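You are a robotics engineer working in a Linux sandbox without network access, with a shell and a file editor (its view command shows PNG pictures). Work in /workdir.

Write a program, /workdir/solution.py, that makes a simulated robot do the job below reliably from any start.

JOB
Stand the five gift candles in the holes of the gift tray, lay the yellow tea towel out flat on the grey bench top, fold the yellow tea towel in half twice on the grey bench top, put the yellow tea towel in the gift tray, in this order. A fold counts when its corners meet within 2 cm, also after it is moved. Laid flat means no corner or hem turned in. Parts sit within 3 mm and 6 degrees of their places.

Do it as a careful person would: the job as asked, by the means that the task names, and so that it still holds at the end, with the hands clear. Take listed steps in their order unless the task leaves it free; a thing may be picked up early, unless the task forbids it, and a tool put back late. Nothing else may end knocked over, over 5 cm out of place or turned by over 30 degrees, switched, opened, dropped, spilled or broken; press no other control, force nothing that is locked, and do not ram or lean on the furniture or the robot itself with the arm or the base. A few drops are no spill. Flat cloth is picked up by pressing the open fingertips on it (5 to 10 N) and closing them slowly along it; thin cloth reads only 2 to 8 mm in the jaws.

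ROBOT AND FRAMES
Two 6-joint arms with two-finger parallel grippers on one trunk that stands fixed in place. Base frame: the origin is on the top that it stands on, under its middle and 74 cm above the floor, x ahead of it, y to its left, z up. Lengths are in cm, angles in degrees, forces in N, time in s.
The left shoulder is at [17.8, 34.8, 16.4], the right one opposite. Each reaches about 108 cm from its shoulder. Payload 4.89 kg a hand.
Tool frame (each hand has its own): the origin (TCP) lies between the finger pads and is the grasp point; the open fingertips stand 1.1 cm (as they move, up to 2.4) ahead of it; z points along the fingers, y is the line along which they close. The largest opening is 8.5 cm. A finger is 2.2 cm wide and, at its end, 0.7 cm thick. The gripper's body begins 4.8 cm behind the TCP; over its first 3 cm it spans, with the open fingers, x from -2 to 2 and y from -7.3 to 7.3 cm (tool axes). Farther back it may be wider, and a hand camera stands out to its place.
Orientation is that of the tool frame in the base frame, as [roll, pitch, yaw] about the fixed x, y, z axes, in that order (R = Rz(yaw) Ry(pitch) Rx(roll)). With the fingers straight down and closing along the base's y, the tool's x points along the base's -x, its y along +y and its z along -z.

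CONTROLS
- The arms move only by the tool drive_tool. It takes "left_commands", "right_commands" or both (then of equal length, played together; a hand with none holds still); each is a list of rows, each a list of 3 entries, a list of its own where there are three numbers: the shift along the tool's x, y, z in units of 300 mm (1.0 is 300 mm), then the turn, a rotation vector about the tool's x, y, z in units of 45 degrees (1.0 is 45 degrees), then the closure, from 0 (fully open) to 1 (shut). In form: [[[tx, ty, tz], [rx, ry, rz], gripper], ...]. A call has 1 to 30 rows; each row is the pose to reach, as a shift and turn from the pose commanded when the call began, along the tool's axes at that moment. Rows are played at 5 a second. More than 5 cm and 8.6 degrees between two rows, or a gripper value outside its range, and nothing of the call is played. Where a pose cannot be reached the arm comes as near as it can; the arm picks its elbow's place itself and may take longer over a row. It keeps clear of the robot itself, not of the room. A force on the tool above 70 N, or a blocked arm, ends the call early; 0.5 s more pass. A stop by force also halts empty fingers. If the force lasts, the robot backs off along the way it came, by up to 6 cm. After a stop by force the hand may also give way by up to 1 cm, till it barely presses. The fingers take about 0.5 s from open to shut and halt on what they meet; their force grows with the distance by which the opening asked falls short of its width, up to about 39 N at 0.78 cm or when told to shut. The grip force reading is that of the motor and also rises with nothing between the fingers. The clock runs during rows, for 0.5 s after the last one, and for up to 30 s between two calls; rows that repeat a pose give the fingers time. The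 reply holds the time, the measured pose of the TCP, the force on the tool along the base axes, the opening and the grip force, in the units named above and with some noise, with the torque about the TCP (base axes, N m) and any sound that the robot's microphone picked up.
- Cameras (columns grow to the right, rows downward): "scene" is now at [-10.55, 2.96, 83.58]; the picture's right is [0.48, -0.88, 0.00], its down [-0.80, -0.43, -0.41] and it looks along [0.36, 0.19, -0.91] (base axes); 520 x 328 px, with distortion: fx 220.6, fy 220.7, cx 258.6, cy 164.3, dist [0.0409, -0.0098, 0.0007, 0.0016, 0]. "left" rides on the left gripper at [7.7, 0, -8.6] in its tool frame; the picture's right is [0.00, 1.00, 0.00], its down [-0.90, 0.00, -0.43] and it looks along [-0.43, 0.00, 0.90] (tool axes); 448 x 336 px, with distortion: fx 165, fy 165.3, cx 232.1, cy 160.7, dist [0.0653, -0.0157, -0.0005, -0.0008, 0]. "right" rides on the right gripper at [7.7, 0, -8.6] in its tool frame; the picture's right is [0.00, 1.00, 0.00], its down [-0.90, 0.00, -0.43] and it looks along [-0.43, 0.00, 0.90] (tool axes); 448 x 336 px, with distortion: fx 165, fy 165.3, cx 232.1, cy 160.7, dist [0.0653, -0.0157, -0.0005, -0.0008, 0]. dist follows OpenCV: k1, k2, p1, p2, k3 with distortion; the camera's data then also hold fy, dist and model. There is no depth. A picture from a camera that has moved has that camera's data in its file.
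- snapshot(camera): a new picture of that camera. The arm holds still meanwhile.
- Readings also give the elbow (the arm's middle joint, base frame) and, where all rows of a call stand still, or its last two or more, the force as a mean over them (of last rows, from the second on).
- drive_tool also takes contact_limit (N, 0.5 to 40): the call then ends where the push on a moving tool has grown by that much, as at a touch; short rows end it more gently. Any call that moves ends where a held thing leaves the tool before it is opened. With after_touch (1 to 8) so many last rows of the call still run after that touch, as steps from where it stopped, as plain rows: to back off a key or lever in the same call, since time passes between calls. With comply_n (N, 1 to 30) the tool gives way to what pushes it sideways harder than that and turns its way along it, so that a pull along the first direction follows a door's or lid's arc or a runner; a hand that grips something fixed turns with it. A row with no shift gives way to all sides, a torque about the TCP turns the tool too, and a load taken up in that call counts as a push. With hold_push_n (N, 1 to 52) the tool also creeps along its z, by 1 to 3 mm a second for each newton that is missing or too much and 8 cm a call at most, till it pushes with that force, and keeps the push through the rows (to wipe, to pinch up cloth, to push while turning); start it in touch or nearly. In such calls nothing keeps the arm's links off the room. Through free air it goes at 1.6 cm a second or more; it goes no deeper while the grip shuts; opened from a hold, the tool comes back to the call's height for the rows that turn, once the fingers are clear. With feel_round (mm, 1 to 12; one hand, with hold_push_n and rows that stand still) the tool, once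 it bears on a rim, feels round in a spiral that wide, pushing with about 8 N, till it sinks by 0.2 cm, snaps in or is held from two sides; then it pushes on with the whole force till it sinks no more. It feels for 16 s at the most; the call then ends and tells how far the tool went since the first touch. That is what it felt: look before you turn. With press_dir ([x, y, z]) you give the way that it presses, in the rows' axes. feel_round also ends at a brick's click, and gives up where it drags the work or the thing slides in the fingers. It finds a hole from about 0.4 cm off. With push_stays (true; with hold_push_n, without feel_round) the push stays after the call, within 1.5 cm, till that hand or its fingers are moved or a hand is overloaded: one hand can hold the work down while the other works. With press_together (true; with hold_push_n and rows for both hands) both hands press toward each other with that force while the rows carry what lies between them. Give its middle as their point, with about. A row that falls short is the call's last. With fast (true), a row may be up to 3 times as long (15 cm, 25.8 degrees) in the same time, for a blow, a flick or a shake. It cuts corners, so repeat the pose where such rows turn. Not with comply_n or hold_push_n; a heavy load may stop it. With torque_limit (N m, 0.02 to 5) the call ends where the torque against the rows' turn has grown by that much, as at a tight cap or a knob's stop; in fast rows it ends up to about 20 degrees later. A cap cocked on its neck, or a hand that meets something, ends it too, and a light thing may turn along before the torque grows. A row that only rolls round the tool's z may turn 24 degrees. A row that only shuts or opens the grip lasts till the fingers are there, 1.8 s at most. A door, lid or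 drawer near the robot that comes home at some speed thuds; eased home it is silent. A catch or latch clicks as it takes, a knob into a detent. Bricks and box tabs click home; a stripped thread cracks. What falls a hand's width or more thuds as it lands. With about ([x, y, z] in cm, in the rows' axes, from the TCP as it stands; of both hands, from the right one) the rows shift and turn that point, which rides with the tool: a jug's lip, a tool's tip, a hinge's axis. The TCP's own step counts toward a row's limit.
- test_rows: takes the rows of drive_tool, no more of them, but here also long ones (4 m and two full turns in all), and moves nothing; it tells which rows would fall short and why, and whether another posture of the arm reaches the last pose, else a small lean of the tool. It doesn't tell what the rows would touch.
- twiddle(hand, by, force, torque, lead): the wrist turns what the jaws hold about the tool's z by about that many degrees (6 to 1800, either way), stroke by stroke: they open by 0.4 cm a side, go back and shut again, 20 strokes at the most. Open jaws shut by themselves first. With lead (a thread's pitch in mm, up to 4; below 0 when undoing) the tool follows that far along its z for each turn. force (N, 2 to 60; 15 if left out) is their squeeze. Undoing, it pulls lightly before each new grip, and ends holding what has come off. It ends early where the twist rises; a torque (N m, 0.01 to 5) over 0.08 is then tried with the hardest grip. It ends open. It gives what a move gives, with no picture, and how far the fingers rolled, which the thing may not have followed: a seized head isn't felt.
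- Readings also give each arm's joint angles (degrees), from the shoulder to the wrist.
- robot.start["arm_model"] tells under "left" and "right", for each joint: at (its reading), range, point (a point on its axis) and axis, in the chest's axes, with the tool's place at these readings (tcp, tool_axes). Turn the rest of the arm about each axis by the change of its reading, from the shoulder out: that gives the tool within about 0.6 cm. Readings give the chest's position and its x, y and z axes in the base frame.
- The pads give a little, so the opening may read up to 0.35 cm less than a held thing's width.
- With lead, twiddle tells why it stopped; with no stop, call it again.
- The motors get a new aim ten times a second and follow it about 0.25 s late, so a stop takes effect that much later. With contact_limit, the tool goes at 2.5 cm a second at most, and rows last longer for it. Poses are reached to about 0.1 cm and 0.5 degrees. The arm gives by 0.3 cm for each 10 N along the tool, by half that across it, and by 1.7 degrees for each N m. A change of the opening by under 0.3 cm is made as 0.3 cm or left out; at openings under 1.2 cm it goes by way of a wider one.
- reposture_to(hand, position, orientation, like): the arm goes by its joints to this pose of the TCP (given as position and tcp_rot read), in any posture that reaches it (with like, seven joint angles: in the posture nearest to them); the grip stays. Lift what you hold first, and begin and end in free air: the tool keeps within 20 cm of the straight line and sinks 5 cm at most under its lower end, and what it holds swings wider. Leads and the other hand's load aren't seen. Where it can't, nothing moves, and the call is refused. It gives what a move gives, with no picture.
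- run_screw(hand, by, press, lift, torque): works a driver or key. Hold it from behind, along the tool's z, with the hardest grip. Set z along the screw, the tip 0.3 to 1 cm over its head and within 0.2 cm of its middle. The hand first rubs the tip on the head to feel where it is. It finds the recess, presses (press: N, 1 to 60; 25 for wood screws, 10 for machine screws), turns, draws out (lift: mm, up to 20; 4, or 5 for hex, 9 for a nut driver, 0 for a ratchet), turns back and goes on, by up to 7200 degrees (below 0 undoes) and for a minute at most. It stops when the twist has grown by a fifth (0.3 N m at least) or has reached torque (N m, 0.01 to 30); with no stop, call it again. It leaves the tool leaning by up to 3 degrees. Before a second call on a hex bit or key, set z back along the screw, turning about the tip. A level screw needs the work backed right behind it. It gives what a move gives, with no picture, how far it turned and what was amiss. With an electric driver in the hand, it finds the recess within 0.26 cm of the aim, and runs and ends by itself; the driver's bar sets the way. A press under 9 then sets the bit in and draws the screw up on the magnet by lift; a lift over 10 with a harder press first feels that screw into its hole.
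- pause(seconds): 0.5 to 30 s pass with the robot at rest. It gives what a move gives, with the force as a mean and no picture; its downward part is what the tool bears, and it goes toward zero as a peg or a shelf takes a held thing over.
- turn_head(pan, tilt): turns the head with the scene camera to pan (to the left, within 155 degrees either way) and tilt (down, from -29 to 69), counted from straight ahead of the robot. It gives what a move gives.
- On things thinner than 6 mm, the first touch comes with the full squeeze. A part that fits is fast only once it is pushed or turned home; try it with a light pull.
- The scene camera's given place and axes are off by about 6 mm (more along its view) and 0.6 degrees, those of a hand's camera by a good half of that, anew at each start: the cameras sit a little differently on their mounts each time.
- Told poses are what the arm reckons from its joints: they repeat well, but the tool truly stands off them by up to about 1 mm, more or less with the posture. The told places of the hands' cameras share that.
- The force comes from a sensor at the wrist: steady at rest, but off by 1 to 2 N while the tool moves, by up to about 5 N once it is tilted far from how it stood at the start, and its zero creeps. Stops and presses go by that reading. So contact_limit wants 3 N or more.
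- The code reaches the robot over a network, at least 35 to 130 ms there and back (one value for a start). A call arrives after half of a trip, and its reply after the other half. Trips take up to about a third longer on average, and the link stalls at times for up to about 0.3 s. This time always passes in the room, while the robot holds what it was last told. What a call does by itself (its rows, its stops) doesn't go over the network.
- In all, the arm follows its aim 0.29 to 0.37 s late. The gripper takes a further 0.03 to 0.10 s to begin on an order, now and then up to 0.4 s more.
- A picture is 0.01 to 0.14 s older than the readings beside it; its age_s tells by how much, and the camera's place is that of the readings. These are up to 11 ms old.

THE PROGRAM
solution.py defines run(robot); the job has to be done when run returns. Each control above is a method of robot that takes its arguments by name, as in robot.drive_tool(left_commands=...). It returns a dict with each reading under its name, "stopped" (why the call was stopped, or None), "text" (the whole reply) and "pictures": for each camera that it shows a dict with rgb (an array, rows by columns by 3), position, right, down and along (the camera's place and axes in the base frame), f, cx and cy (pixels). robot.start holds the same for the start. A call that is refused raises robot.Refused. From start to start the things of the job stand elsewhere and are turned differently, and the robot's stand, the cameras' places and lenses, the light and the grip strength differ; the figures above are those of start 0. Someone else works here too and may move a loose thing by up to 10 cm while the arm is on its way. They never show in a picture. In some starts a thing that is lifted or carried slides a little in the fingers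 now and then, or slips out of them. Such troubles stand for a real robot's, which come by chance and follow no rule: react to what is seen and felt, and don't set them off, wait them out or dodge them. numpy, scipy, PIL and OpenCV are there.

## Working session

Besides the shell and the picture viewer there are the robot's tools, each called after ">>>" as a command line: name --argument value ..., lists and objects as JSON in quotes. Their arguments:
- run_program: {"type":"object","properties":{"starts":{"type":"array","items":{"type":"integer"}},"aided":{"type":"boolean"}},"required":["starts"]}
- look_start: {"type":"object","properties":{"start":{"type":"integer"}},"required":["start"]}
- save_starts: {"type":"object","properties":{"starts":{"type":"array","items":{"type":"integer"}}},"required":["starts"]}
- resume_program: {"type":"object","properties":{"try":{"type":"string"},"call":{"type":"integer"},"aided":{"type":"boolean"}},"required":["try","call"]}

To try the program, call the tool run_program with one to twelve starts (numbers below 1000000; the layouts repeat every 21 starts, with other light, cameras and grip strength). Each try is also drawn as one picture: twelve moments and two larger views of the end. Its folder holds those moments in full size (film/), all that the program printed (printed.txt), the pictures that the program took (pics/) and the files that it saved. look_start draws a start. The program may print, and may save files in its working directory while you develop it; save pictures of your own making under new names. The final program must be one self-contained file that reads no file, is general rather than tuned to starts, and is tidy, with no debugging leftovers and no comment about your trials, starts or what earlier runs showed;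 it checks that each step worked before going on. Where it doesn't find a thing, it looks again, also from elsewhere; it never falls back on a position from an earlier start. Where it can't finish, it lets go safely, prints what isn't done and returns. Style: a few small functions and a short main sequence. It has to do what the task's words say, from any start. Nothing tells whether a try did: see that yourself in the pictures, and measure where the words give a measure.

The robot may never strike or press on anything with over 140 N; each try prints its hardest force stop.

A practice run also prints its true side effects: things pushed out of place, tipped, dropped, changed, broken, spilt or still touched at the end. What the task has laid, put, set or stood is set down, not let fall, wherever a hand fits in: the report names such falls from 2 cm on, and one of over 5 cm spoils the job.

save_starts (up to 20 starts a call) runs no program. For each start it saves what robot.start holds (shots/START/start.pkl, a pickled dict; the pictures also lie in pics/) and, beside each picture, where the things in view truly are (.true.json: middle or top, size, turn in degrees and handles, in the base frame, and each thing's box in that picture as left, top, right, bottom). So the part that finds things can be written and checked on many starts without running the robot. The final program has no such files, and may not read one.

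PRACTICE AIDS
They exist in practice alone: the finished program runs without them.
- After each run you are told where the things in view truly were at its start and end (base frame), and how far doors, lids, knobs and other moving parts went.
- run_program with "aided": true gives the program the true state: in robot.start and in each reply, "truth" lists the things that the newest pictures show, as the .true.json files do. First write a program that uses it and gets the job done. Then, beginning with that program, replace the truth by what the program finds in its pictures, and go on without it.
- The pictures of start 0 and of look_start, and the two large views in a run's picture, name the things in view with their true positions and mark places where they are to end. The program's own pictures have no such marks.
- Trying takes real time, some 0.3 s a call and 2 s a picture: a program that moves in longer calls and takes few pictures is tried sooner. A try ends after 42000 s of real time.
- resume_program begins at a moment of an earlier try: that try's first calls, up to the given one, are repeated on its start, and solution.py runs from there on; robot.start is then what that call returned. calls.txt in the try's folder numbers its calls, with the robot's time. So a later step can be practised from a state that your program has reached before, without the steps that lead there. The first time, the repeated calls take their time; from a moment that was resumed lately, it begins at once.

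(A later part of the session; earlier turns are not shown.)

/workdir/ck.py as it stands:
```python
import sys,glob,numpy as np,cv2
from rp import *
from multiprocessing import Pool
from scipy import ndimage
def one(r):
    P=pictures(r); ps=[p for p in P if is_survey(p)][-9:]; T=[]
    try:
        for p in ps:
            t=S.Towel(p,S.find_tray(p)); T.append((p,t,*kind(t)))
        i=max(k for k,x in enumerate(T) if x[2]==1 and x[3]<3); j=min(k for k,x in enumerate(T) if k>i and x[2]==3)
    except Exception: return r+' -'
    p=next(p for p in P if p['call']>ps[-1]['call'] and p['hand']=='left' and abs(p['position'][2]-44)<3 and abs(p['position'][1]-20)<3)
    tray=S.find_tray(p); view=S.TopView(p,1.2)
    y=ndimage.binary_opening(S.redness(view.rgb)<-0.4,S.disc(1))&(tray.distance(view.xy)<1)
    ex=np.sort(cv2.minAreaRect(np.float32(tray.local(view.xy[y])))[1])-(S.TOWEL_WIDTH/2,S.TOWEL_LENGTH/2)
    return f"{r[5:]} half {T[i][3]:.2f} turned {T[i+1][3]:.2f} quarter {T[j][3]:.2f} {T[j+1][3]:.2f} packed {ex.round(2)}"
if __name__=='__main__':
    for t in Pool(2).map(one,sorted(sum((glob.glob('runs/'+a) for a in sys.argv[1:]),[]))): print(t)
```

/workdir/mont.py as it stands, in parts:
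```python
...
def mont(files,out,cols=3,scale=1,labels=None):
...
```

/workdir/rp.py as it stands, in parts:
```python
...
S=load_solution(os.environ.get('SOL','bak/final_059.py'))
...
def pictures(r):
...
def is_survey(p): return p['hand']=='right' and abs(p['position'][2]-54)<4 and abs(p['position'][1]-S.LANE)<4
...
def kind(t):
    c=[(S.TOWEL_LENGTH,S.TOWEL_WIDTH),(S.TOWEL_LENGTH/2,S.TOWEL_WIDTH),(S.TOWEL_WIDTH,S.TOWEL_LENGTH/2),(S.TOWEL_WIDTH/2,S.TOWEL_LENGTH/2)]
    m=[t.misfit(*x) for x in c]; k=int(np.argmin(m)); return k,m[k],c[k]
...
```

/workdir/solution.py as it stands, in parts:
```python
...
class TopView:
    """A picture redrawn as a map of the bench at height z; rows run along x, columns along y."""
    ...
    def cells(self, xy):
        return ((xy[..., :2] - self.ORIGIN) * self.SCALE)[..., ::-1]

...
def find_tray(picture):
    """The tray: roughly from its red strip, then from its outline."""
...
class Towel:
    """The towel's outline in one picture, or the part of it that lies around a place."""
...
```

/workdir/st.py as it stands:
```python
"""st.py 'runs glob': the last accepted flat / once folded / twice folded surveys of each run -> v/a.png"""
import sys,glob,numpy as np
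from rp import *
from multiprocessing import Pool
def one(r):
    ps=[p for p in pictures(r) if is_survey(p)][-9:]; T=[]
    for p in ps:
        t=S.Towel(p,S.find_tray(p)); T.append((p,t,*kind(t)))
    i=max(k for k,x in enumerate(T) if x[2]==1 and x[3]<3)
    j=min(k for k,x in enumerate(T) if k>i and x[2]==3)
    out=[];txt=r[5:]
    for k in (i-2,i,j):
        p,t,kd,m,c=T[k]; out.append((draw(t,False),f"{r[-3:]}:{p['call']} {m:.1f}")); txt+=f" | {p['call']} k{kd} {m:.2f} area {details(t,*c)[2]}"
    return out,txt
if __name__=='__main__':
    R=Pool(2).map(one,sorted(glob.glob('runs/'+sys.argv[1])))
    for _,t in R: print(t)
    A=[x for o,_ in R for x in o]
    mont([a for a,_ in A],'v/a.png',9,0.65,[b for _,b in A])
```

>>> run_program --starts '[264,265,266,267,268,269,270,271,272,273,274]'

```text
start 264: the program ran to its end; ended at 1416 s after 570 calls; force stops 0; side effects: none; picture: runs/068_start264/film.png
truly, at the start (base frame, cm): gift tray middle [31.1, 16.7, 1.5], turned 110.0 degrees; gift candle middle [48.6, 44.9, 3.5], turned 90.0 degrees; gift candle middle [41.8, 44.9, 3.5], turned 90.0 degrees; gift candle middle [35.0, 44.8, 3.5], turned 90.0 degrees; gift candle middle [27.7, 36.9, 1.9], turned -178.0 degrees; yellow tea towel middle [34.3, -16.0, 1.7], its own corners [[23.4, -21.2, 0.1], [29.2, -14.3, 0.1], [32.0, 0.5, 0.2], [52.7, -23.8, 0.1]], 30% lying open; grey bench top top [15.7, -10.3, 0.0], turned -90.0 degrees; gift tray top [32.1, 14.0, 0.5], turned 110.0 degrees; tealight pack middle [49.2, -46.8, 1.0], turned 93.0 degrees; birthday candle pack middle [41.4, -46.8, 0.9], turned 93.0 degrees; candle board middle [35.0, 44.8, 0.5], turned 90.0 degrees
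truly, at the end (base frame, cm): gift tray middle [30.8, 17.7, 1.5], turned 108.0 degrees; gift candle middle [33.3, 30.6, 3.1], turned 6.0 degrees; gift candle middle [27.3, 28.7, 3.1], turned 28.0 degrees; gift candle middle [39.2, 32.5, 3.1], turned 64.0 degrees; gift candle middle [21.4, 26.9, 3.1], turned -19.0 degrees; gift candle middle [15.5, 25.0, 3.1], turned -165.0 degrees; yellow tea towel middle [31.0, 15.2, 0.8], its own corners [[22.2, 4.1, 1.3], [22.5, 3.4, 0.6], [22.5, 3.4, 0.8], [22.1, 3.8, 1.1]], 26% lying open; grey bench top top [15.7, -10.3, 0.0], turned -90.0 degrees; gift tray top [31.7, 15.0, 0.5], turned 108.0 degrees; tealight pack middle [49.2, -46.8, 1.0], turned 93.0 degrees; birthday candle pack middle [41.4, -46.8, 0.9], turned 93.0 degrees; green mailer right inner wall middle [39.5, -58.6, 0.2], turned to 0.0 degrees (shut 90.0, open 0.0); green mailer right wall top middle [39.5, -62.1, 0.2], turned to 0.0 degrees (shut 90.0, open 0.0); matchbox middle [33.8, -46.8, 0.8], turned 93.0 degrees; green mailer right front ear middle [48.6, -66.7, 0.2], turned to -0.0 degrees (shut 90.0, open 0.0); green mailer right outer wall middle [39.5, -65.7, 0.2], turned to -0.0 degrees (shut 90.0, open 0.0)
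truly, parts that move: green mailer right inner wall turns from 90 (shut) to 0 (open) degrees: 0 at the start, 0 to 0 on the way, 0 at the end; green mailer right wall top turns from 90 (shut) to 0 (open) degrees: 0 at the start, 0 to 0 on the way, 0 at the end; green mailer right front ear turns from 90 (shut) to 0 (open) degrees: -0 at the start, -0 to -0 on the way, -0 at the end; green mailer right outer wall turns from 90 (shut) to 0 (open) degrees: -0 at the start, -0 to -0 on the way, -0 at the end; green mailer right back ear turns from 90 (shut) to 0 (open) degrees: 0 at the start, 0 to 0 on the way, 0 at the end; green mailer right lid wing turns from 90 (shut) to 0 (open) degrees: 0 at the start, 0 to 0 on the way, 0 at the end
Looking at the candles anew: a pose is out of reach
Looking at the candles anew: the way to the candle is blocked
Looking at the candles anew: a pose is out of reach
Looking at the candles anew: a pose is out of reach
Looking at the candles anew: the candle is not in the fingers

start 265: the program ran to its end; ended at 933 s after 369 calls; force stops 0; side effects: none; picture: runs/068_start265/film.png
truly, at the start (base frame, cm): gift tray middle [33.1, 18.2, 1.5], turned 107.0 degrees; gift candle middle [50.0, 41.5, 3.5], turned -55.0 degrees; gift candle middle [41.6, 52.8, 1.9], turned 1.0 degrees; gift candle middle [35.5, 44.2, 3.5], turned 90.0 degrees; gift candle middle [28.7, 44.2, 3.5], turned 90.0 degrees; yellow tea towel middle [35.2, -13.9, 1.9], its own corners [[23.8, -19.1, 0.1], [30.4, -12.2, 0.1], [30.7, -6.3, 0.1], [53.3, -19.6, 0.1]], 26% lying open; grey bench top top [15.7, -10.4, 0.0], turned -90.0 degrees; gift tray top [34.0, 15.4, 0.5], turned 107.0 degrees; tealight pack middle [49.2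, -46.8, 1.0], turned 93.0 degrees; candle board middle [35.5, 44.2, 0.5], turned 90.0 degrees; birthday candle pack middle [41.4, -46.8, 0.9], turned 93.0 degrees
truly, at the end (base frame, cm): gift tray middle [33.2, 18.3, 1.5], turned 107.0 degrees; gift candle middle [36.0, 31.1, 3.1], turned -140.0 degrees; gift candle middle [23.9, 27.5, 3.1], turned -21.0 degrees; gift candle middle [41.9, 32.8, 3.1], turned 76.0 degrees; gift candle middle [30.0, 29.3, 3.1], turned 17.0 degrees; gift candle middle [18.0, 25.8, 3.1], turned 6.0 degrees; yellow tea towel middle [33.7, 15.4, 0.9], its own corners [[24.5, 3.8, 0.9], [25.1, 4.1, 1.0], [24.5, 4.8, 1.3], [24.7, 3.8, 0.7]], 27% lying open; grey bench top top [15.7, -10.4, 0.0], turned -90.0 degrees; gift tray top [34.0, 15.5, 0.5], turned 107.0 degrees; tealight pack middle [49.2, -46.8, 1.0], turned 93.0 degrees; birthday candle pack middle [41.4, -46.8, 0.9], turned 93.0 degrees; green mailer right inner wall middle [39.5, -58.6, 0.2], turned to 0.0 degrees (shut 90.0, open 0.0); green mailer right wall top middle [39.5, -62.1, 0.2], turned to 0.0 degrees (shut 90.0, open 0.0); matchbox middle [33.8, -46.8, 0.8], turned 93.0 degrees; green mailer right front ear middle [48.6, -66.7, 0.2], turned to -0.0 degrees (shut 90.0, open 0.0); green mailer right outer wall middle [39.5, -65.7, 0.2], turned to -0.0 degrees (shut 90.0, open 0.0)
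truly, parts that move: green mailer right inner wall turns from 90 (shut) to 0 (open) degrees: 0 at the start, 0 to 0 on the way, 0 at the end; green mailer right wall top turns from 90 (shut) to 0 (open) degrees: 0 at the start, 0 to 0 on the way, 0 at the end; green mailer right front ear turns from 90 (shut) to 0 (open) degrees: -0 at the start, -0 to -0 on the way, -0 at the end; green mailer right outer wall turns from 90 (shut) to 0 (open) degrees: -0 at the start, -0 to -0 on the way, -0 at the end; green mailer right lid wing turns from 90 (shut) to 0 (open) degrees: 0 at the start, 0 to 0 on the way, 0 at the end; green mailer right back ear turns from 90 (shut) to 0 (open) degrees: 0 at the start, 0 to 0 on the way, 0 at the end

start 266: the program ran to its end; ended at 1349 s after 538 calls; force stops 0; side effects: none; picture: runs/068_start266/film.png
truly, at the start (base frame, cm): gift tray middle [34.6, 19.3, 1.5], turned 88.0 degrees; gift candle middle [45.5, 45.5, 3.5], turned 93.0 degrees; gift candle middle [38.7, 45.1, 3.5], turned 93.0 degrees; gift candle middle [31.9, 44.8, 3.5], turned 93.0 degrees; gift candle middle [22.2, 41.2, 3.5], turned 132.0 degrees; gift candle middle [19.1, 52.2, 1.9], turned 0.0 degrees; yellow tea towel middle [33.3, -10.8, 1.9], its own corners [[23.7, -18.2, 0.1], [28.9, -9.4, 0.1], [28.8, 2.5, 2.8], [49.8, -11.5, 0.1]], 23% lying open; grey bench top top [15.7, -10.4, 0.0], turned -90.0 degrees; gift tray top [34.5, 16.4, 0.5], turned 88.0 degrees; green t-shirt middle [15.7, 69.3, 3.6], its own corners (two of the hem, then the upper outer ends) [[23.6, 69.0, 0.3], [16.1, 67.1, 0.2], [13.8, 79.3, 0.1], [21.6, 62.2, 0.3]], the middle of its top edge [6.3, 74.6, 0.2], 18% lying open; tealight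 pack middle [49.2, -46.8, 1.0], turned 93.0 degrees; candle board middle [31.9, 44.8, 0.5], turned 93.0 degrees; birthday candle pack middle [41.4, -46.8, 0.9], turned 93.0 degrees
truly, at the end (base frame, cm): gift tray middle [34.9, 18.9, 1.5], turned 87.0 degrees; gift candle middle [35.5, 30.4, 3.1], turned 150.0 degrees; gift candle middle [41.7, 30.1, 3.1], turned 128.0 degrees; gift candle middle [29.4, 30.7, 3.1], turned 8.0 degrees; gift candle middle [23.1, 31.2, 3.1], turned 96.0 degrees; gift candle middle [47.9, 29.7, 3.1], turned -61.0 degrees; yellow tea towel middle [35.0, 16.1, 0.9], its own corners [[22.3, 8.2, 0.8], [22.5, 8.2, 0.6], [23.6, 7.8, 0.6], [23.3, 9.4, 1.7]], 26% lying open; grey bench top top [15.7, -10.4, 0.0], turned -90.0 degrees; gift tray top [34.7, 16.0, 0.5], turned 87.0 degrees; tealight pack middle [49.2, -46.8, 1.0], turned 93.0 degrees; birthday candle pack middle [41.4, -46.8, 0.9], turned 93.0 degrees; green mailer right inner wall middle [39.5, -58.6, 0.2], turned to 0.0 degrees (shut 90.0, open 0.0); green mailer right wall top middle [39.5, -62.1, 0.2], turned to 0.0 degrees (shut 90.0, open 0.0); matchbox middle [33.8, -46.8, 0.8], turned 93.0 degrees; green mailer right front ear middle [48.6, -66.7, 0.2], turned to -0.0 degrees (shut 90.0, open 0.0); green mailer right outer wall middle [39.5, -65.7, 0.2], turned to -0.0 degrees (shut 90.0, open 0.0)
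truly, parts that move: green mailer right inner wall turns from 90 (shut) to 0 (open) degrees: 0 at the start, 0 to 0 on the way, 0 at the end; green mailer right lid wing turns from 90 (shut) to 0 (open) degrees: 0 at the start, 0 to 0 on the way, 0 at the end; green mailer back wall turns from 90 (shut) to 0 (open) degrees: -0 at the start, -0 to -0 on the way, -0 at the end; green mailer lid turns from 90 (shut) to 0 (open) degrees: -0 at the start, -0 to -0 on the way, -0 at the end; green mailer right wall top turns from 90 (shut) to 0 (open) degrees: 0 at the start, 0 to 0 on the way, 0 at the end; green mailer right front ear turns from 90 (shut) to 0 (open) degrees: -0 at the start, -0 to -0 on the way, -0 at the end; green mailer right outer wall turns from 90 (shut) to 0 (open) degrees: -0 at the start, -0 to -0 on the way, -0 at the end; green mailer right back ear turns from 90 (shut) to 0 (open) degrees: 0 at the start, 0 to 0 on the way, 0 at the end
Spreading the towel anew: a pose is out of reach

start 267: the program ran to its end; ended at 1000 s after 393 calls; force stops 0; side effects: none; picture: runs/068_start267/film.png
truly, at the start (base frame, cm): gift tray middle [32.8, 16.5, 1.5], turned 78.0 degrees; gift candle middle [52.8, 47.4, 2.6], turned 155.0 degrees; gift candle middle [44.1, 47.9, 3.5], turned -168.0 degrees; gift candle middle [32.9, 47.8, 3.5], turned 102.0 degrees; gift candle middle [20.0, 42.9, 3.5], turned -81.0 degrees; gift candle middle [19.4, 53.1, 1.9], turned 7.0 degrees; yellow tea towel middle [31.7, -9.8, 2.1], its own corners [[21.9, -17.9, 0.1], [27.2, -9.5, 0.1], [27.1, -4.6, 0.1], [46.6, -15.7, 0.1]], 23% lying open; grey bench top top [15.7, -10.4, 0.0], turned -90.0 degrees; gift tray top [32.1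, 13.6, 0.5], turned 78.0 degrees; green t-shirt middle [15.7, 69.3, 3.6], its own corners (two of the hem, then the upper outer ends) [[23.6, 69.0, 0.3], [16.1, 67.1, 0.2], [13.8, 79.3, 0.1], [21.6, 62.2, 0.3]], the middle of its top edge [6.3, 74.6, 0.2], 18% lying open; candle board middle [32.9, 47.8, 0.5], turned 102.0 degrees; tealight pack middle [49.2, -46.8, 1.0], turned 93.0 degrees; birthday candle pack middle [41.4, -46.8, 0.9], turned 93.0 degrees
truly, at the end (base frame, cm): gift tray middle [32.9, 16.6, 1.5], turned 78.0 degrees; gift candle middle [47.4, 25.3, 3.1], turned 120.0 degrees; gift candle middle [35.2, 27.9, 3.1], turned -132.0 degrees; gift candle middle [41.3, 26.6, 3.1], turned 127.0 degrees; gift candle middle [23.1, 30.3, 3.1], turned -117.0 degrees; gift candle middle [29.1, 29.1, 3.1], turned 64.0 degrees; yellow tea towel middle [31.8, 13.9, 0.9], its own corners [[18.6, 7.7, 0.7], [18.9, 7.9, 0.9], [18.7, 8.7, 1.1], [18.8, 7.5, 0.6]], 26% lying open; grey bench top top [15.7, -10.4, 0.0], turned -90.0 degrees; gift tray top [32.3, 13.7, 0.5], turned 78.0 degrees; tealight pack middle [49.2, -46.8, 1.0], turned 93.0 degrees; birthday candle pack middle [41.4, -46.8, 0.9], turned 93.0 degrees; green mailer right inner wall middle [39.5, -58.6, 0.2], turned to 0.0 degrees (shut 90.0, open 0.0); green mailer right wall top middle [39.5, -62.1, 0.2], turned to 0.0 degrees (shut 90.0, open 0.0); matchbox middle [33.8, -46.8, 0.8], turned 93.0 degrees; green mailer right front ear middle [48.6, -66.7, 0.2], turned to -0.0 degrees (shut 90.0, open 0.0); green mailer right outer wall middle [39.5, -65.7, 0.2], turned to -0.0 degrees (shut 90.0, open 0.0)
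truly, parts that move: green mailer right inner wall turns from 90 (shut) to 0 (open) degrees: 0 at the start, 0 to 0 on the way, 0 at the end; green mailer right wall top turns from 90 (shut) to 0 (open) degrees: 0 at the start, 0 to 0 on the way, 0 at the end; green mailer right front ear turns from 90 (shut) to 0 (open) degrees: -0 at the start, -0 to -0 on the way, -0 at the end; green mailer right outer wall turns from 90 (shut) to 0 (open) degrees: -0 at the start, -0 to -0 on the way, -0 at the end; green mailer right lid wing turns from 90 (shut) to 0 (open) degrees: 0 at the start, 0 to 0 on the way, 0 at the end; green mailer right back ear turns from 90 (shut) to 0 (open) degrees: 0 at the start, 0 to 0 on the way, 0 at the end

start 268: the program ran to its end; ended at 1046 s after 413 calls; force stops 0; side effects: none; picture: runs/068_start268/film.png
truly, at the start (base frame, cm): gift tray middle [29.6, 17.6, 1.5], turned 80.0 degrees; gift candle middle [50.3, 44.1, 3.5], turned 22.0 degrees; gift candle middle [44.7, 47.3, 3.5], turned 88.0 degrees; gift candle middle [39.0, 47.5, 3.5], turned -55.0 degrees; gift candle middle [31.5, 44.7, 3.5], turned -26.0 degrees; gift candle middle [24.7, 39.6, 2.6], turned 20.0 degrees; yellow tea towel middle [32.0, -9.2, 2.0], its own corners [[20.8, -14.7, 0.1], [27.3, -7.3, 0.1], [31.5, -3.3, 1.7], [49.4, -15.4, 0.1]], 25% lying open; grey bench top top [15.7, -10.3, 0.0], turned -90.0 degrees; gift tray top [29.1, 14.7, 0.5], turned 80.0 degrees; candle board middle [37.9, 47.5, 0.5], turned 88.0 degrees
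truly, at the end (base frame, cm): gift tray middle [29.6, 17.2, 1.5], turned 79.0 degrees; gift candle middle [19.7, 30.9, 3.1], turned -40.0 degrees; gift candle middle [37.9, 27.4, 3.1], turned 135.0 degrees; gift candle middle [43.9, 26.1, 3.1], turned -97.0 degrees; gift candle middle [31.8, 28.5, 3.1], turned -123.0 degrees; gift candle middle [25.8, 29.7, 3.1], turned -52.0 degrees; yellow tea towel middle [28.8, 14.9, 0.8], its own corners [[15.3, 9.2, 0.6], [16.0, 9.1, 1.1], [15.8, 8.8, 0.9], [15.7, 8.8, 0.7]], 26% lying open; grey bench top top [15.7, -10.3, 0.0], turned -90.0 degrees; gift tray top [29.0, 14.4, 0.5], turned 79.0 degrees; tealight pack middle [49.2, -46.8, 1.0], turned 93.0 degrees; birthday candle pack middle [41.4, -46.8, 0.9], turned 93.0 degrees; green mailer right inner wall middle [39.5, -58.6, 0.2], turned to 0.0 degrees (shut 90.0, open 0.0); green mailer right wall top middle [39.5, -62.1, 0.2], turned to 0.0 degrees (shut 90.0, open 0.0); matchbox middle [33.8, -46.8, 0.8], turned 93.0 degrees; green mailer right front ear middle [48.6, -66.7, 0.2], turned to -0.0 degrees (shut 90.0, open 0.0); green mailer right outer wall middle [39.5, -65.7, 0.2], turned to -0.0 degrees (shut 90.0, open 0.0)
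truly, parts that move: green mailer right inner wall turns from 90 (shut) to 0 (open) degrees: 0 at the start, 0 to 0 on the way, 0 at the end; green mailer right wall top turns from 90 (shut) to 0 (open) degrees: 0 at the start, 0 to 0 on the way, 0 at the end; green mailer right front ear turns from 90 (shut) to 0 (open) degrees: -0 at the start, -0 to -0 on the way, -0 at the end; green mailer right outer wall turns from 90 (shut) to 0 (open) degrees: -0 at the start, -0 to -0 on the way, -0 at the end; green mailer right lid wing turns from 90 (shut) to 0 (open) degrees: 0 at the start, 0 to 0 on the way, 0 at the end; green mailer right back ear turns from 90 (shut) to 0 (open) degrees: 0 at the start, 0 to 0 on the way, 0 at the end
Looking at the candles anew: the candle does not get down
Looking at the candles anew: stopped in row 5 (left hand): the held thing left the tool; the commanded pose is now the measured one
Looking at the candles anew: the candle is not in the fingers

start 269: the program ran to its end; ended at 1563 s after 626 calls; force stops 0; side effects: none; picture: runs/068_start269/film.png
truly, at the start (base frame, cm): gift tray middle [30.2, 19.7, 1.5], turned 101.0 degrees; gift candle middle [48.8, 44.6, 3.5], turned 90.0 degrees; gift candle middle [42.0, 44.5, 3.5], turned 90.0 degrees; gift candle middle [35.8, 52.6, 1.9], turned -178.0 degrees; gift candle middle [27.7, 43.7, 3.5], turned 142.0 degrees; gift candle middle [21.6, 44.4, 3.5], turned 90.0 degrees; yellow tea towel middle [32.2, -14.5, 2.0], its own corners [[21.5, -19.4, 0.1], [27.7, -12.0, 0.1], [30.4, 1.8, 0.1], [48.7, -18.0, 0.1]], 24% lying open; grey bench top top [15.7, -10.4, 0.0], turned -90.0 degrees; gift tray top [30.8, 16.8, 0.5], turned 101.0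 degrees; tealight pack middle [49.2, -46.8, 1.0], turned 93.0 degrees; green t-shirt middle [15.7, 69.3, 3.6], its own corners (two of the hem, then the upper outer ends) [[23.6, 69.0, 0.3], [16.1, 67.1, 0.2], [13.8, 79.3, 0.1], [21.6, 62.2, 0.3]], the middle of its top edge [6.3, 74.6, 0.2], 18% lying open; birthday candle pack middle [41.4, -46.8, 0.9], turned 93.0 degrees; candle board middle [35.2, 44.5, 0.5], turned 90.0 degrees; matchbox middle [33.8, -46.8, 0.8], turned 93.0 degrees; green mailer right inner wall middle [39.5, -58.6, 0.2], turned to 0.0 degrees (shut 90.0, open 0.0); green mailer right wall top middle [39.5, -62.1, 0.2], turned to 0.0 degrees (shut 90.0, open 0.0)
truly, at the end (base frame, cm): gift tray middle [30.3, 19.6, 1.5], turned 100.0 degrees; gift candle middle [34.4, 32.1, 3.1], turned -7.0 degrees; gift candle middle [28.3, 30.9, 3.1], turned 29.0 degrees; gift candle middle [16.0, 28.7, 3.1], turned -123.0 degrees; gift candle middle [40.4, 33.1, 3.1], turned 106.0 degrees; gift candle middle [22.1, 29.8, 3.1], turned 66.0 degrees; yellow tea towel middle [30.6, 16.7, 0.9], its own corners [[20.8, 6.4, 0.9], [20.5, 5.9, 0.7], [21.0, 5.9, 0.6], [20.5, 7.7, 1.8]], 26% lying open; grey bench top top [15.7, -10.4, 0.0], turned -90.0 degrees; gift tray top [30.8, 16.8, 0.5], turned 100.0 degrees; tealight pack middle [49.2, -46.8, 1.0], turned 93.0 degrees; birthday candle pack middle [41.4, -46.8, 0.9], turned 93.0 degrees; green mailer right inner wall middle [39.5, -58.6, 0.2], turned to 0.0 degrees (shut 90.0, open 0.0); green mailer right wall top middle [39.5, -62.1, 0.2], turned to 0.0 degrees (shut 90.0, open 0.0); matchbox middle [33.8, -46.8, 0.8], turned 93.0 degrees; green mailer right front ear middle [48.6, -66.7, 0.2],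 turned to -0.0 degrees (shut 90.0, open 0.0); green mailer right outer wall middle [39.5, -65.7, 0.2], turned to -0.0 degrees (shut 90.0, open 0.0)
truly, parts that move: green mailer right inner wall turns from 90 (shut) to 0 (open) degrees: 0 at the start, 0 to 0 on the way, 0 at the end; green mailer right wall top turns from 90 (shut) to 0 (open) degrees: 0 at the start, 0 to 0 on the way, 0 at the end; green mailer right front ear turns from 90 (shut) to 0 (open) degrees: -0 at the start, -0 to -0 on the way, -0 at the end; green mailer right outer wall turns from 90 (shut) to 0 (open) degrees: -0 at the start, -0 to -0 on the way, -0 at the end; green mailer right back ear turns from 90 (shut) to 0 (open) degrees: 0 at the start, 0 to 0 on the way, 0 at the end; green mailer right lid wing turns from 90 (shut) to 0 (open) degrees: 0 at the start, 0 to 0 on the way, 0 at the end

start 270: the program ran to its end; ended at 1661 s after 658 calls; force stops 0; side effects: none; picture: runs/068_start270/film.png
truly, at the start (base frame, cm): gift tray middle [34.8, 15.4, 1.5], turned 89.0 degrees; gift candle middle [48.6, 43.9, 3.5], turned 155.0 degrees; gift candle middle [41.5, 47.8, 3.5], turned 174.0 degrees; gift candle middle [34.9, 43.7, 3.5], turned 71.0 degrees; gift candle middle [25.0, 44.3, 3.5], turned 115.0 degrees; gift candle middle [18.7, 47.8, 2.6], turned -18.0 degrees; yellow tea towel middle [32.0, -15.4, 1.8], its own corners [[20.3, -19.8, 0.1], [27.3, -13.2, 0.1], [30.6, -0.6, 2.5], [48.4, -24.4, 0.1]], 27% lying open; grey bench top top [15.7, -10.3, 0.0], turned -90.0 degrees; gift tray top [34.8, 12.5, 0.5], turned 89.0 degrees; green t-shirt middle [15.6, 69.3, 3.6], its own corners (two of the hem, then the upper outer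 ends) [[23.6, 69.0, 0.3], [16.1, 67.1, 0.2], [13.8, 79.3, 0.1], [21.6, 62.2, 0.3]], the middle of its top edge [6.3, 74.7, 0.2], 18% lying open; tealight pack middle [49.2, -46.8, 1.0], turned 93.0 degrees; birthday candle pack middle [41.4, -46.8, 0.9], turned 93.0 degrees; candle board middle [33.3, 43.4, 0.5], turned 101.0 degrees; matchbox middle [33.8, -46.8, 0.8], turned 93.0 degrees
truly, at the end (base frame, cm): gift tray middle [35.0, 15.5, 1.5], turned 89.0 degrees; gift candle middle [35.2, 27.1, 3.1], turned -144.0 degrees; gift candle middle [41.4, 27.0, 3.1], turned -150.0 degrees; gift candle middle [29.0, 27.1, 3.1], turned -2.0 degrees; gift candle middle [22.8, 27.2, 3.1], turned 31.0 degrees; gift candle middle [47.6, 26.9, 3.1], turned -53.0 degrees; yellow tea towel middle [34.8, 12.6, 0.9], its own corners [[23.3, 5.1, 1.9], [23.9, 3.7, 0.6], [23.1, 3.7, 0.7], [23.0, 4.3, 1.6]], 26% lying open; grey bench top top [15.7, -10.3, 0.0], turned -90.0 degrees; gift tray top [34.9, 12.6, 0.5], turned 89.0 degrees; tealight pack middle [49.2, -46.8, 1.0], turned 93.0 degrees; birthday candle pack middle [41.4, -46.8, 0.9], turned 93.0 degrees; green mailer right inner wall middle [39.6, -58.6, 0.2], turned to 0.0 degrees (shut 90.0, open 0.0); green mailer right wall top middle [39.6, -62.1, 0.2], turned to 0.0 degrees (shut 90.0, open 0.0); matchbox middle [33.8, -46.8, 0.8], turned 93.0 degrees; green mailer right front ear middle [48.6, -66.7, 0.2], turned to -0.0 degrees (shut 90.0, open 0.0); green mailer right outer wall middle [39.6, -65.7, 0.2], turned to -0.0 degrees (shut 90.0, open 0.0)
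truly, parts that move: green mailer right inner wall turns from 90 (shut) to 0 (open) degrees: 0 at the start, 0 to 0 on the way, 0 at the end; green mailer right wall top turns from 90 (shut) to 0 (open) degrees: 0 at the start, 0 to 0 on the way, 0 at the end; green mailer right front ear turns from 90 (shut) to 0 (open) degrees: -0 at the start, -0 to -0 on the way, -0 at the end; green mailer right outer wall turns from 90 (shut) to 0 (open) degrees: -0 at the start, -0 to -0 on the way, -0 at the end; green mailer right back ear turns from 90 (shut) to 0 (open) degrees: 0 at the start, 0 to 0 on the way, 0 at the end; green mailer right lid wing turns from 90 (shut) to 0 (open) degrees: 0 at the start, 0 to 0 on the way, 0 at the end
Starting over with the towel: the towel's corners don't meet
Spreading the towel anew: stopped in row 1 (left hand): the held thing left the tool; the commanded pose is now the measured one
Spreading the towel anew: the left hand can't get hold of the towel's edge

start 271: the program ran to its end; ended at 1176 s after 456 calls; force stops 0; side effects: none; picture: runs/068_start271/film.png
truly, at the start (base frame, cm): gift tray middle [26.0, 16.8, 1.5], turned 15.0 degrees; gift candle middle [50.7, 45.8, 3.5], turned 94.0 degrees; gift candle middle [44.3, 40.2, 3.5], turned -161.0 degrees; gift candle middle [37.7, 43.1, 3.5], turned 93.0 degrees; gift candle middle [30.9, 42.8, 3.5], turned 93.0 degrees; yellow tea towel middle [33.1, -8.8, 2.0], its own corners [[22.0, -13.9, 0.1], [28.0, -6.8, 0.1], [34.6, -2.7, 2.3], [50.2, -16.4, 0.1]], 25% lying open; grey bench top top [15.7, -10.4, 0.0], turned -90.0 degrees; gift tray top [23.2, 16.1, 0.5], turned 15.0 degrees; candle board middle [37.7, 43.1, 0.5],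 turned 93.0 degrees
truly, at the end (base frame, cm): gift tray middle [26.7, 16.7, 1.5], turned 15.0 degrees; gift candle middle [37.8, 19.6, 3.1], turned 81.0 degrees; gift candle middle [36.2, 25.6, 3.1], turned 174.0 degrees; gift candle middle [39.4, 13.6, 3.1], turned 68.0 degrees; gift candle middle [40.9, 7.6, 3.1], turned -51.0 degrees; gift candle middle [34.6, 31.6, 3.1], turned 165.0 degrees; yellow tea towel middle [24.0, 15.6, 0.8], its own corners [[35.1, 6.4, 1.5], [35.2, 6.2, 1.0], [35.2, 6.3, 0.8], [34.4, 5.9, 1.4]], 26% lying open; grey bench top top [15.7, -10.4, 0.0], turned -90.0 degrees; gift tray top [23.9, 16.0, 0.5], turned 15.0 degrees; tealight pack middle [49.2, -46.8, 1.0], turned 93.0 degrees; birthday candle pack middle [41.4, -46.8, 0.9], turned 93.0 degrees; green mailer right inner wall middle [39.5, -58.6, 0.2], turned to 0.0 degrees (shut 90.0, open 0.0); green mailer right wall top middle [39.5, -62.1, 0.2], turned to 0.0 degrees (shut 90.0, open 0.0); matchbox middle [33.8, -46.8, 0.8], turned 93.0 degrees; green mailer right front ear middle [48.6, -66.7, 0.2], turned to -0.0 degrees (shut 90.0, open 0.0); green mailer right outer wall middle [39.5, -65.7, 0.2], turned to -0.0 degrees (shut 90.0, open 0.0)
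truly, parts that move: green mailer right inner wall turns from 90 (shut) to 0 (open) degrees: 0 at the start, 0 to 0 on the way, 0 at the end; green mailer right wall top turns from 90 (shut) to 0 (open) degrees: 0 at the start, 0 to 0 on the way, 0 at the end; green mailer right front ear turns from 90 (shut) to 0 (open) degrees: -0 at the start, -0 to -0 on the way, -0 at the end; green mailer right outer wall turns from 90 (shut) to 0 (open) degrees: -0 at the start, -0 to -0 on the way, -0 at the end; green mailer right lid wing turns from 90 (shut) to 0 (open) degrees: 0 at the start, 0 to 0 on the way, 0 at the end; green mailer right back ear turns from 90 (shut) to 0 (open) degrees: 0 at the start, 0 to 0 on the way, 0 at the end

start 272: the program ran to its end; ended at 1004 s after 400 calls; force stops 0; side effects: none; picture: runs/068_start272/film.png
truly, at the start (base frame, cm): gift tray middle [33.9, 19.5, 1.5], turned 89.0 degrees; gift candle middle [49.5, 41.2, 3.5], turned -18.0 degrees; gift candle middle [43.3, 43.6, 3.5], turned 87.0 degrees; gift candle middle [35.3, 42.5, 3.5], turned 65.0 degrees; gift candle middle [29.7, 44.3, 3.5], turned 87.0 degrees; gift candle middle [22.4, 47.4, 3.5], turned 67.0 degrees; yellow tea towel middle [36.1, -8.5, 2.0], its own corners [[25.9, -15.3, 0.1], [31.3, -8.0, 0.1], [31.0, -2.6, 0.1], [52.8, -13.3, 0.1]], 24% lying open; grey bench top top [15.7, -10.4, 0.0], turned -90.0 degrees; gift tray top [33.8, 16.6, 0.5], turned 89.0 degrees; candle board middle [36.5, 44.0, 0.5], turned 87.0 degrees; tealight pack middle [49.2, -46.8, 1.0], turned 93.0 degrees; birthday candle pack middle [41.4, -46.8, 0.9], turned 93.0 degrees
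truly, at the end (base frame, cm): gift tray middle [34.0, 19.5, 1.5], turned 89.0 degrees; gift candle middle [40.5, 30.8, 3.1], turned 29.0 degrees; gift candle middle [46.7, 30.7, 3.1], turned 75.0 degrees; gift candle middle [34.3, 31.0, 3.1], turned 125.0 degrees; gift candle middle [28.1, 31.1, 3.1], turned 3.0 degrees; gift candle middle [21.9, 31.2, 3.1], turned -5.0 degrees; yellow tea towel middle [33.6, 16.5, 0.9], its own corners [[21.4, 8.4, 0.8], [21.7, 8.4, 1.0], [21.4, 9.4, 1.4], [21.4, 8.3, 0.6]], 26% lying open; grey bench top top [15.7, -10.4, 0.0], turned -90.0 degrees; gift tray top [33.9, 16.6, 0.5], turned 89.0 degrees; tealight pack middle [49.2, -46.8, 1.0], turned 93.0 degrees; birthday candle pack middle [41.4, -46.8, 0.9], turned 93.0 degrees; green mailer right inner wall middle [39.5, -58.6, 0.2], turned to 0.0 degrees (shut 90.0, open 0.0); green mailer right wall top middle [39.5, -62.1, 0.2], turned to 0.0 degrees (shut 90.0, open 0.0); matchbox middle [33.8, -46.8, 0.8], turned 93.0 degrees; green mailer right front ear middle [48.6, -66.7, 0.2], turned to -0.0 degrees (shut 90.0, open 0.0); green mailer right outer wall middle [39.5, -65.7, 0.2], turned to -0.0 degrees (shut 90.0, open 0.0)
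truly, parts that move: green mailer right inner wall turns from 90 (shut) to 0 (open) degrees: 0 at the start, 0 to 0 on the way, 0 at the end; green mailer right lid wing turns from 90 (shut) to 0 (open) degrees: 0 at the start, 0 to 0 on the way, 0 at the end; green mailer right wall top turns from 90 (shut) to 0 (open) degrees: 0 at the start, 0 to 0 on the way, 0 at the end; green mailer right front ear turns from 90 (shut) to 0 (open) degrees: -0 at the start, -0 to -0 on the way, -0 at the end; green mailer right outer wall turns from 90 (shut) to 0 (open) degrees: -0 at the start, -0 to -0 on the way, -0 at the end; green mailer right back ear turns from 90 (shut) to 0 (open) degrees: 0 at the start, 0 to 0 on the way, 0 at the end

start 273: the program ran to its end; ended at 926 s after 369 calls; force stops 0; side effects: none; picture: runs/068_start273/film.png
truly, at the start (base frame, cm): gift tray middle [33.3, 18.9, 1.5], turned 99.0 degrees; gift candle middle [47.7, 43.4, 3.5], turned -168.0 degrees; gift candle middle [39.5, 46.7, 3.5], turned 89.0 degrees; gift candle middle [18.2, 48.7, 3.5], turned 90.0 degrees; gift candle middle [29.9, 45.8, 3.5], turned -149.0 degrees; gift candle middle [20.6, 40.1, 2.6], turned 84.0 degrees; yellow tea towel middle [34.6, -14.5, 1.9], its own corners [[24.3, -20.6, 0.1], [30.4, -13.4, 0.1], [32.1, -1.0, 4.6], [46.0, -18.6, 0.1]], 22% lying open; grey bench top top [15.7, -10.4, 0.0], turned -90.0 degrees; gift tray top [33.8, 16.0, 0.5], turned 99.0 degrees; green t-shirt middle [15.7, 69.3, 3.6], its own corners (two of the hem, then the upper outer ends) [[23.6, 69.0, 0.3], [16.1, 67.1, 0.2], [13.8, 79.3, 0.1], [21.6, 62.2, 0.3]], the middle of its top edge [6.3, 74.6, 0.2], 18% lying open; candle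 board middle [32.7, 46.9, 0.5], turned 89.0 degrees; tealight pack middle [49.2, -46.8, 1.0], turned 93.0 degrees; birthday candle pack middle [41.4, -46.8, 0.9], turned 93.0 degrees
truly, at the end (base frame, cm): gift tray middle [33.8, 18.9, 1.5], turned 98.0 degrees; gift candle middle [38.3, 31.2, 3.1], turned -107.0 degrees; gift candle middle [44.5, 32.0, 3.1], turned 63.0 degrees; gift candle middle [26.1, 29.4, 3.1], turned 55.0 degrees; gift candle middle [32.2, 30.2, 3.1], turned 126.0 degrees; gift candle middle [19.8, 28.6, 3.1], turned 84.0 degrees; yellow tea towel middle [34.0, 16.3, 0.9], its own corners [[23.4, 6.3, 0.7], [23.5, 6.3, 0.9], [23.6, 6.9, 1.1], [23.7, 6.2, 0.6]], 26% lying open; grey bench top top [15.7, -10.4, 0.0], turned -90.0 degrees; gift tray top [34.2, 16.0, 0.5], turned 98.0 degrees; tealight pack middle [49.2, -46.8, 1.0], turned 93.0 degrees; birthday candle pack middle [41.4, -46.8, 0.9], turned 93.0 degrees; green mailer right inner wall middle [39.5, -58.6, 0.2], turned to 0.0 degrees (shut 90.0, open 0.0); green mailer right wall top middle [39.5, -62.1, 0.2], turned to 0.0 degrees (shut 90.0, open 0.0); matchbox middle [33.8, -46.8, 0.8], turned 93.0 degrees; green mailer right front ear middle [48.6, -66.7, 0.2], turned to -0.0 degrees (shut 90.0, open 0.0); green mailer right outer wall middle [39.5, -65.7, 0.2], turned to -0.0 degrees (shut 90.0, open 0.0)
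truly, parts that move: green mailer right inner wall turns from 90 (shut) to 0 (open) degrees: 0 at the start, 0 to 0 on the way, 0 at the end; green mailer right wall top turns from 90 (shut) to 0 (open) degrees: 0 at the start, 0 to 0 on the way, 0 at the end; green mailer right front ear turns from 90 (shut) to 0 (open) degrees: -0 at the start, -0 to -0 on the way, -0 at the end; green mailer right outer wall turns from 90 (shut) to 0 (open) degrees: -0 at the start, -0 to -0 on the way, -0 at the end; green mailer right back ear turns from 90 (shut) to 0 (open) degrees: 0 at the start, 0 to 0 on the way, 0 at the end; green mailer right lid wing turns from 90 (shut) to 0 (open) degrees: 0 at the start, 0 to 0 on the way, 0 at the end

start 274: the program ran to its end; ended at 1056 s after 417 calls; force stops 0; side effects: none; picture: runs/068_start274/film.png
truly, at the start (base frame, cm): gift tray middle [35.3, 21.2, 1.5], turned -86.0 degrees; gift candle middle [49.9, 48.5, 3.5], turned 97.0 degrees; gift candle middle [43.1, 47.7, 3.5], turned 97.0 degrees; gift candle middle [36.4, 46.8, 3.5], turned 97.0 degrees; gift candle middle [29.6, 46.0, 3.5], turned 97.0 degrees; gift candle middle [23.9, 46.5, 3.5], turned 119.0 degrees; yellow tea towel middle [39.0, -8.9, 2.1], its own corners [[28.8, -15.9, 0.1], [33.8, -7.3, 0.1], [34.6, -0.3, 0.9], [53.5, -11.9, 0.1]], 24% lying open; grey bench top top [15.7, -10.4, 0.0], turned -90.0 degrees; gift tray top [35.1, 24.1, 0.5], turned -86.0 degrees; candle board middle [36.4, 46.8, 0.5], turned 97.0 degrees
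truly, at the end (base frame, cm): gift tray middle [35.9, 21.1, 1.5], turned -86.0 degrees; gift candle middle [36.6, 9.7, 3.1], turned -23.0 degrees; gift candle middle [42.9, 10.0, 3.1], turned -10.0 degrees; gift candle middle [30.5, 9.2, 3.1], turned -11.0 degrees; gift candle middle [24.3, 8.8, 3.1], turned 109.0 degrees; gift candle middle [49.0, 10.5, 3.1], turned -97.0 degrees; yellow tea towel middle [35.2, 24.0, 0.9], its own corners [[24.0, 15.0, 1.3], [24.7, 14.4, 1.0], [23.9, 14.9, 1.1], [23.9, 15.1, 1.5]], 26% lying open; grey bench top top [15.7, -10.4, 0.0], turned -90.0 degrees; gift tray top [35.7, 24.0, 0.5], turned -86.0 degrees; tealight pack middle [49.2, -46.8, 1.0], turned 93.0 degrees; birthday candle pack middle [41.4, -46.8, 0.9], turned 93.0 degrees; green mailer right inner wall middle [39.5, -58.6, 0.2], turned to 0.0 degrees (shut 90.0, open 0.0); matchbox middle [33.8, -46.8, 0.8], turned 93.0 degrees; green mailer right wall top middle [39.5, -62.1, 0.2], turned to 0.0 degrees (shut 90.0, open 0.0); green mailer right front ear middle [48.6, -66.7, 0.2], turned to -0.0 degrees (shut 90.0, open 0.0); green mailer right outer wall middle [39.5, -65.7, 0.2], turned to -0.0 degrees (shut 90.0, open 0.0)
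truly, parts that move: green mailer right inner wall turns from 90 (shut) to 0 (open) degrees: 0 at the start, 0 to 0 on the way, 0 at the end; green mailer right wall top turns from 90 (shut) to 0 (open) degrees: 0 at the start, 0 to 0 on the way, 0 at the end; green mailer right front ear turns from 90 (shut) to 0 (open) degrees: -0 at the start, -0 to -0 on the way, -0 at the end; green mailer right outer wall turns from 90 (shut) to 0 (open) degrees: -0 at the start, -0 to -0 on the way, -0 at the end; green mailer right lid wing turns from 90 (shut) to 0 (open) degrees: 0 at the start, 0 to 0 on the way, 0 at the end; green mailer right back ear turns from 90 (shut) to 0 (open) degrees: 0 at the start, 0 to 0 on the way, 0 at the end
```

```bash
cd /workdir; cat > m68.py <<'E'
import numpy as np,itertools
D={264:((30.8,17.7,108),[(33.3,30.6),(27.3,28.7),(39.2,32.5),(21.4,26.9),(15.5,25.0)],[[22.2,4.1,1.3],[22.5,3.4,0.6],[22.5,3.4,0.8],[22.1,3.8,1.1]]),
265:((33.2,18.3,107),[(36.0,31.1),(23.9,27.5),(41.9,32.8),(30.0,29.3),(18.0,25.8)],[[24.5,3.8,0.9],[25.1,4.1,1.0],[24.5,4.8,1.3],[24.7,3.8,0.7]]),
266:((34.9,18.9,87),[(35.5,30.4),(41.7,30.1),(29.4,30.7),(23.1,31.2),(47.9,29.7)],[[22.3,8.2,0.8],[22.5,8.2,0.6],[23.6,7.8,0.6],[23.3,9.4,1.7]]),
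267:((32.9,16.6,78),[(47.4,25.3),(35.2,27.9),(41.3,26.6),(23.1,30.3),(29.1,29.1)],[[18.6,7.7,0.7],[18.9,7.9,0.9],[18.7,8.7,1.1],[18.8,7.5,0.6]]),
268:((29.6,17.2,79),[(19.7,30.9),(37.9,27.4),(43.9,26.1),(31.8,28.5),(25.8,29.7)],[[15.3,9.2,0.6],[16.0,9.1,1.1],[15.8,8.8,0.9],[15.7,8.8,0.7]]),
269:((30.3,19.6,100),[(34.4,32.1),(28.3,30.9),(16.0,28.7),(40.4,33.1),(22.1,29.8)],[[20.8,6.4,0.9],[20.5,5.9,0.7],[21.0,5.9,0.6],[20.5,7.7,1.8]]),
270:((35.0,15.5,89),[(35.2,27.1),(41.4,27.0),(29.0,27.1),(22.8,27.2),(47.6,26.9)],[[23.3,5.1,1.9],[23.9,3.7,0.6],[23.1,3.7,0.7],[23.0,4.3,1.6]]),
271:((26.7,16.7,15),[(37.8,19.6),(36.2,25.6),(39.4,13.6),(40.9,7.6),(34.6,31.6)],[[35.1,6.4,1.5],[35.2,6.2,1.0],[35.2,6.3,0.8],[34.4,5.9,1.4]]),
272:((34.0,19.5,89),[(40.5,30.8),(46.7,30.7),(34.3,31.0),(28.1,31.1),(21.9,31.2)],[[21.4,8.4,0.8],[21.7,8.4,1.0],[21.4,9.4,1.4],[21.4,8.3,0.6]]),
273:((33.8,18.9,98),[(38.3,31.2),(44.5,32.0),(26.1,29.4),(32.2,30.2),(19.8,28.6)],[[23.4,6.3,0.7],[23.5,6.3,0.9],[23.6,6.9,1.1],[23.7,6.2,0.6]]),
274:((35.9,21.1,-86),[(36.6,9.7),(42.9,10.0),(30.5,9.2),(24.3,8.8),(49.0,10.5)],[[24.0,15.0,1.3],[24.7,14.4,1.0],[23.9,14.9,1.1],[23.9,15.1,1.5]])}
E
sed -n '/^for k,/,$p' m67.py >> m68.py; python3 m68.py; SOL=solution.py python3 ck.py '068_*'; SOL=solution.py python3 st.py '068_start*' >/dev/null
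cat > /tmp/z.py <<'E'
import sys; sys.path.insert(0,'/workdir')
from rp import *
ims=[];ls=[]
for r in ('266','269','270','272'):
    P=pictures('runs/068_start'+r); sv=[p for p in P if is_survey(p)][-9:]
    T=[(p,*kind(S.Towel(p,S.find_tray(p)))) for p in sv]
    i=max(k for k,x in enumerate(T) if x[1]==1 and x[2]<3)
    sel=[p for p in P if p['call']>=T[i-2][0]['call'] and (is_survey(p))][:8]+[next(p for p in P if p['call']>sv[-1]['call'] and p['hand']=='left' and abs(p['position'][2]-44)<3 and abs(p['position'][1]-20)<3)]
    for p in sel:
        v=S.TopView(p,0.5); c=(44,S.LANE) if p['hand']=='right' else (35,17)
        q=v.cells(np.array(c)).astype(int); im=v.rgb[q[1]-90:q[1]+90,q[0]-100:q[0]+100][::-1,::-1,::-1]
        ims.append(np.ascontiguousarray(im.clip(0,255).astype(np.uint8))); ls.append(f"{r}:{p['call']}")
    while len(ims)%9: ims.append(ims[0]*0); ls.append('')
mont(ims,'v/b.png',9,1.05,ls)
E
SOL=solution.py python3 /tmp/z.py
```

```text
264 candle off 0.11 spread 1.03
265 candle off 0.12 spread 1.18
266 candle off 0.13 spread 1.96
267 candle off 0.08 spread 1.3
268 candle off 0.1 spread 0.87
269 candle off 0.09 spread 2.22
270 candle off 0.1 spread 2.0
271 candle off 0.08 spread 1.08
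272 candle off 0.09 spread 1.36
273 candle off 0.12 spread 0.87
274 candle off 0.09 spread 1.17
068_start264 half 0.53 turned 0.72 quarter 0.59 0.58 packed [0.12 0.74]
068_start265 half 0.90 turned 0.70 quarter 0.45 0.55 packed [-0.55  0.55]
068_start266 half 1.11 turned 0.88 quarter 0.45 0.43 packed [0.21 0.19]
068_start267 half 0.50 turned 0.45 quarter 0.46 0.46 packed [-0.44  0.39]
068_start268 half 0.52 turned 0.71 quarter 0.45 0.58 packed [-0.55  0.35]
068_start269 half 0.57 turned 0.90 quarter 0.45 0.46 packed [0.05 0.59]
068_start270 half 0.89 turned 0.91 quarter 0.67 0.59 packed [0.08 0.64]
068_start271 half 0.51 turned 0.45 quarter 0.45 0.59 packed [0.05 0.55]
068_start272 half 0.66 turned 0.90 quarter 0.61 0.69 packed [-0.55  0.15]
068_start273 half 0.92 turned 0.88 quarter 0.67 0.65 packed [-0.59  0.36]
068_start274 half 0.72 turned 0.54 quarter 0.61 0.51 packed [0.27 0.39]
```

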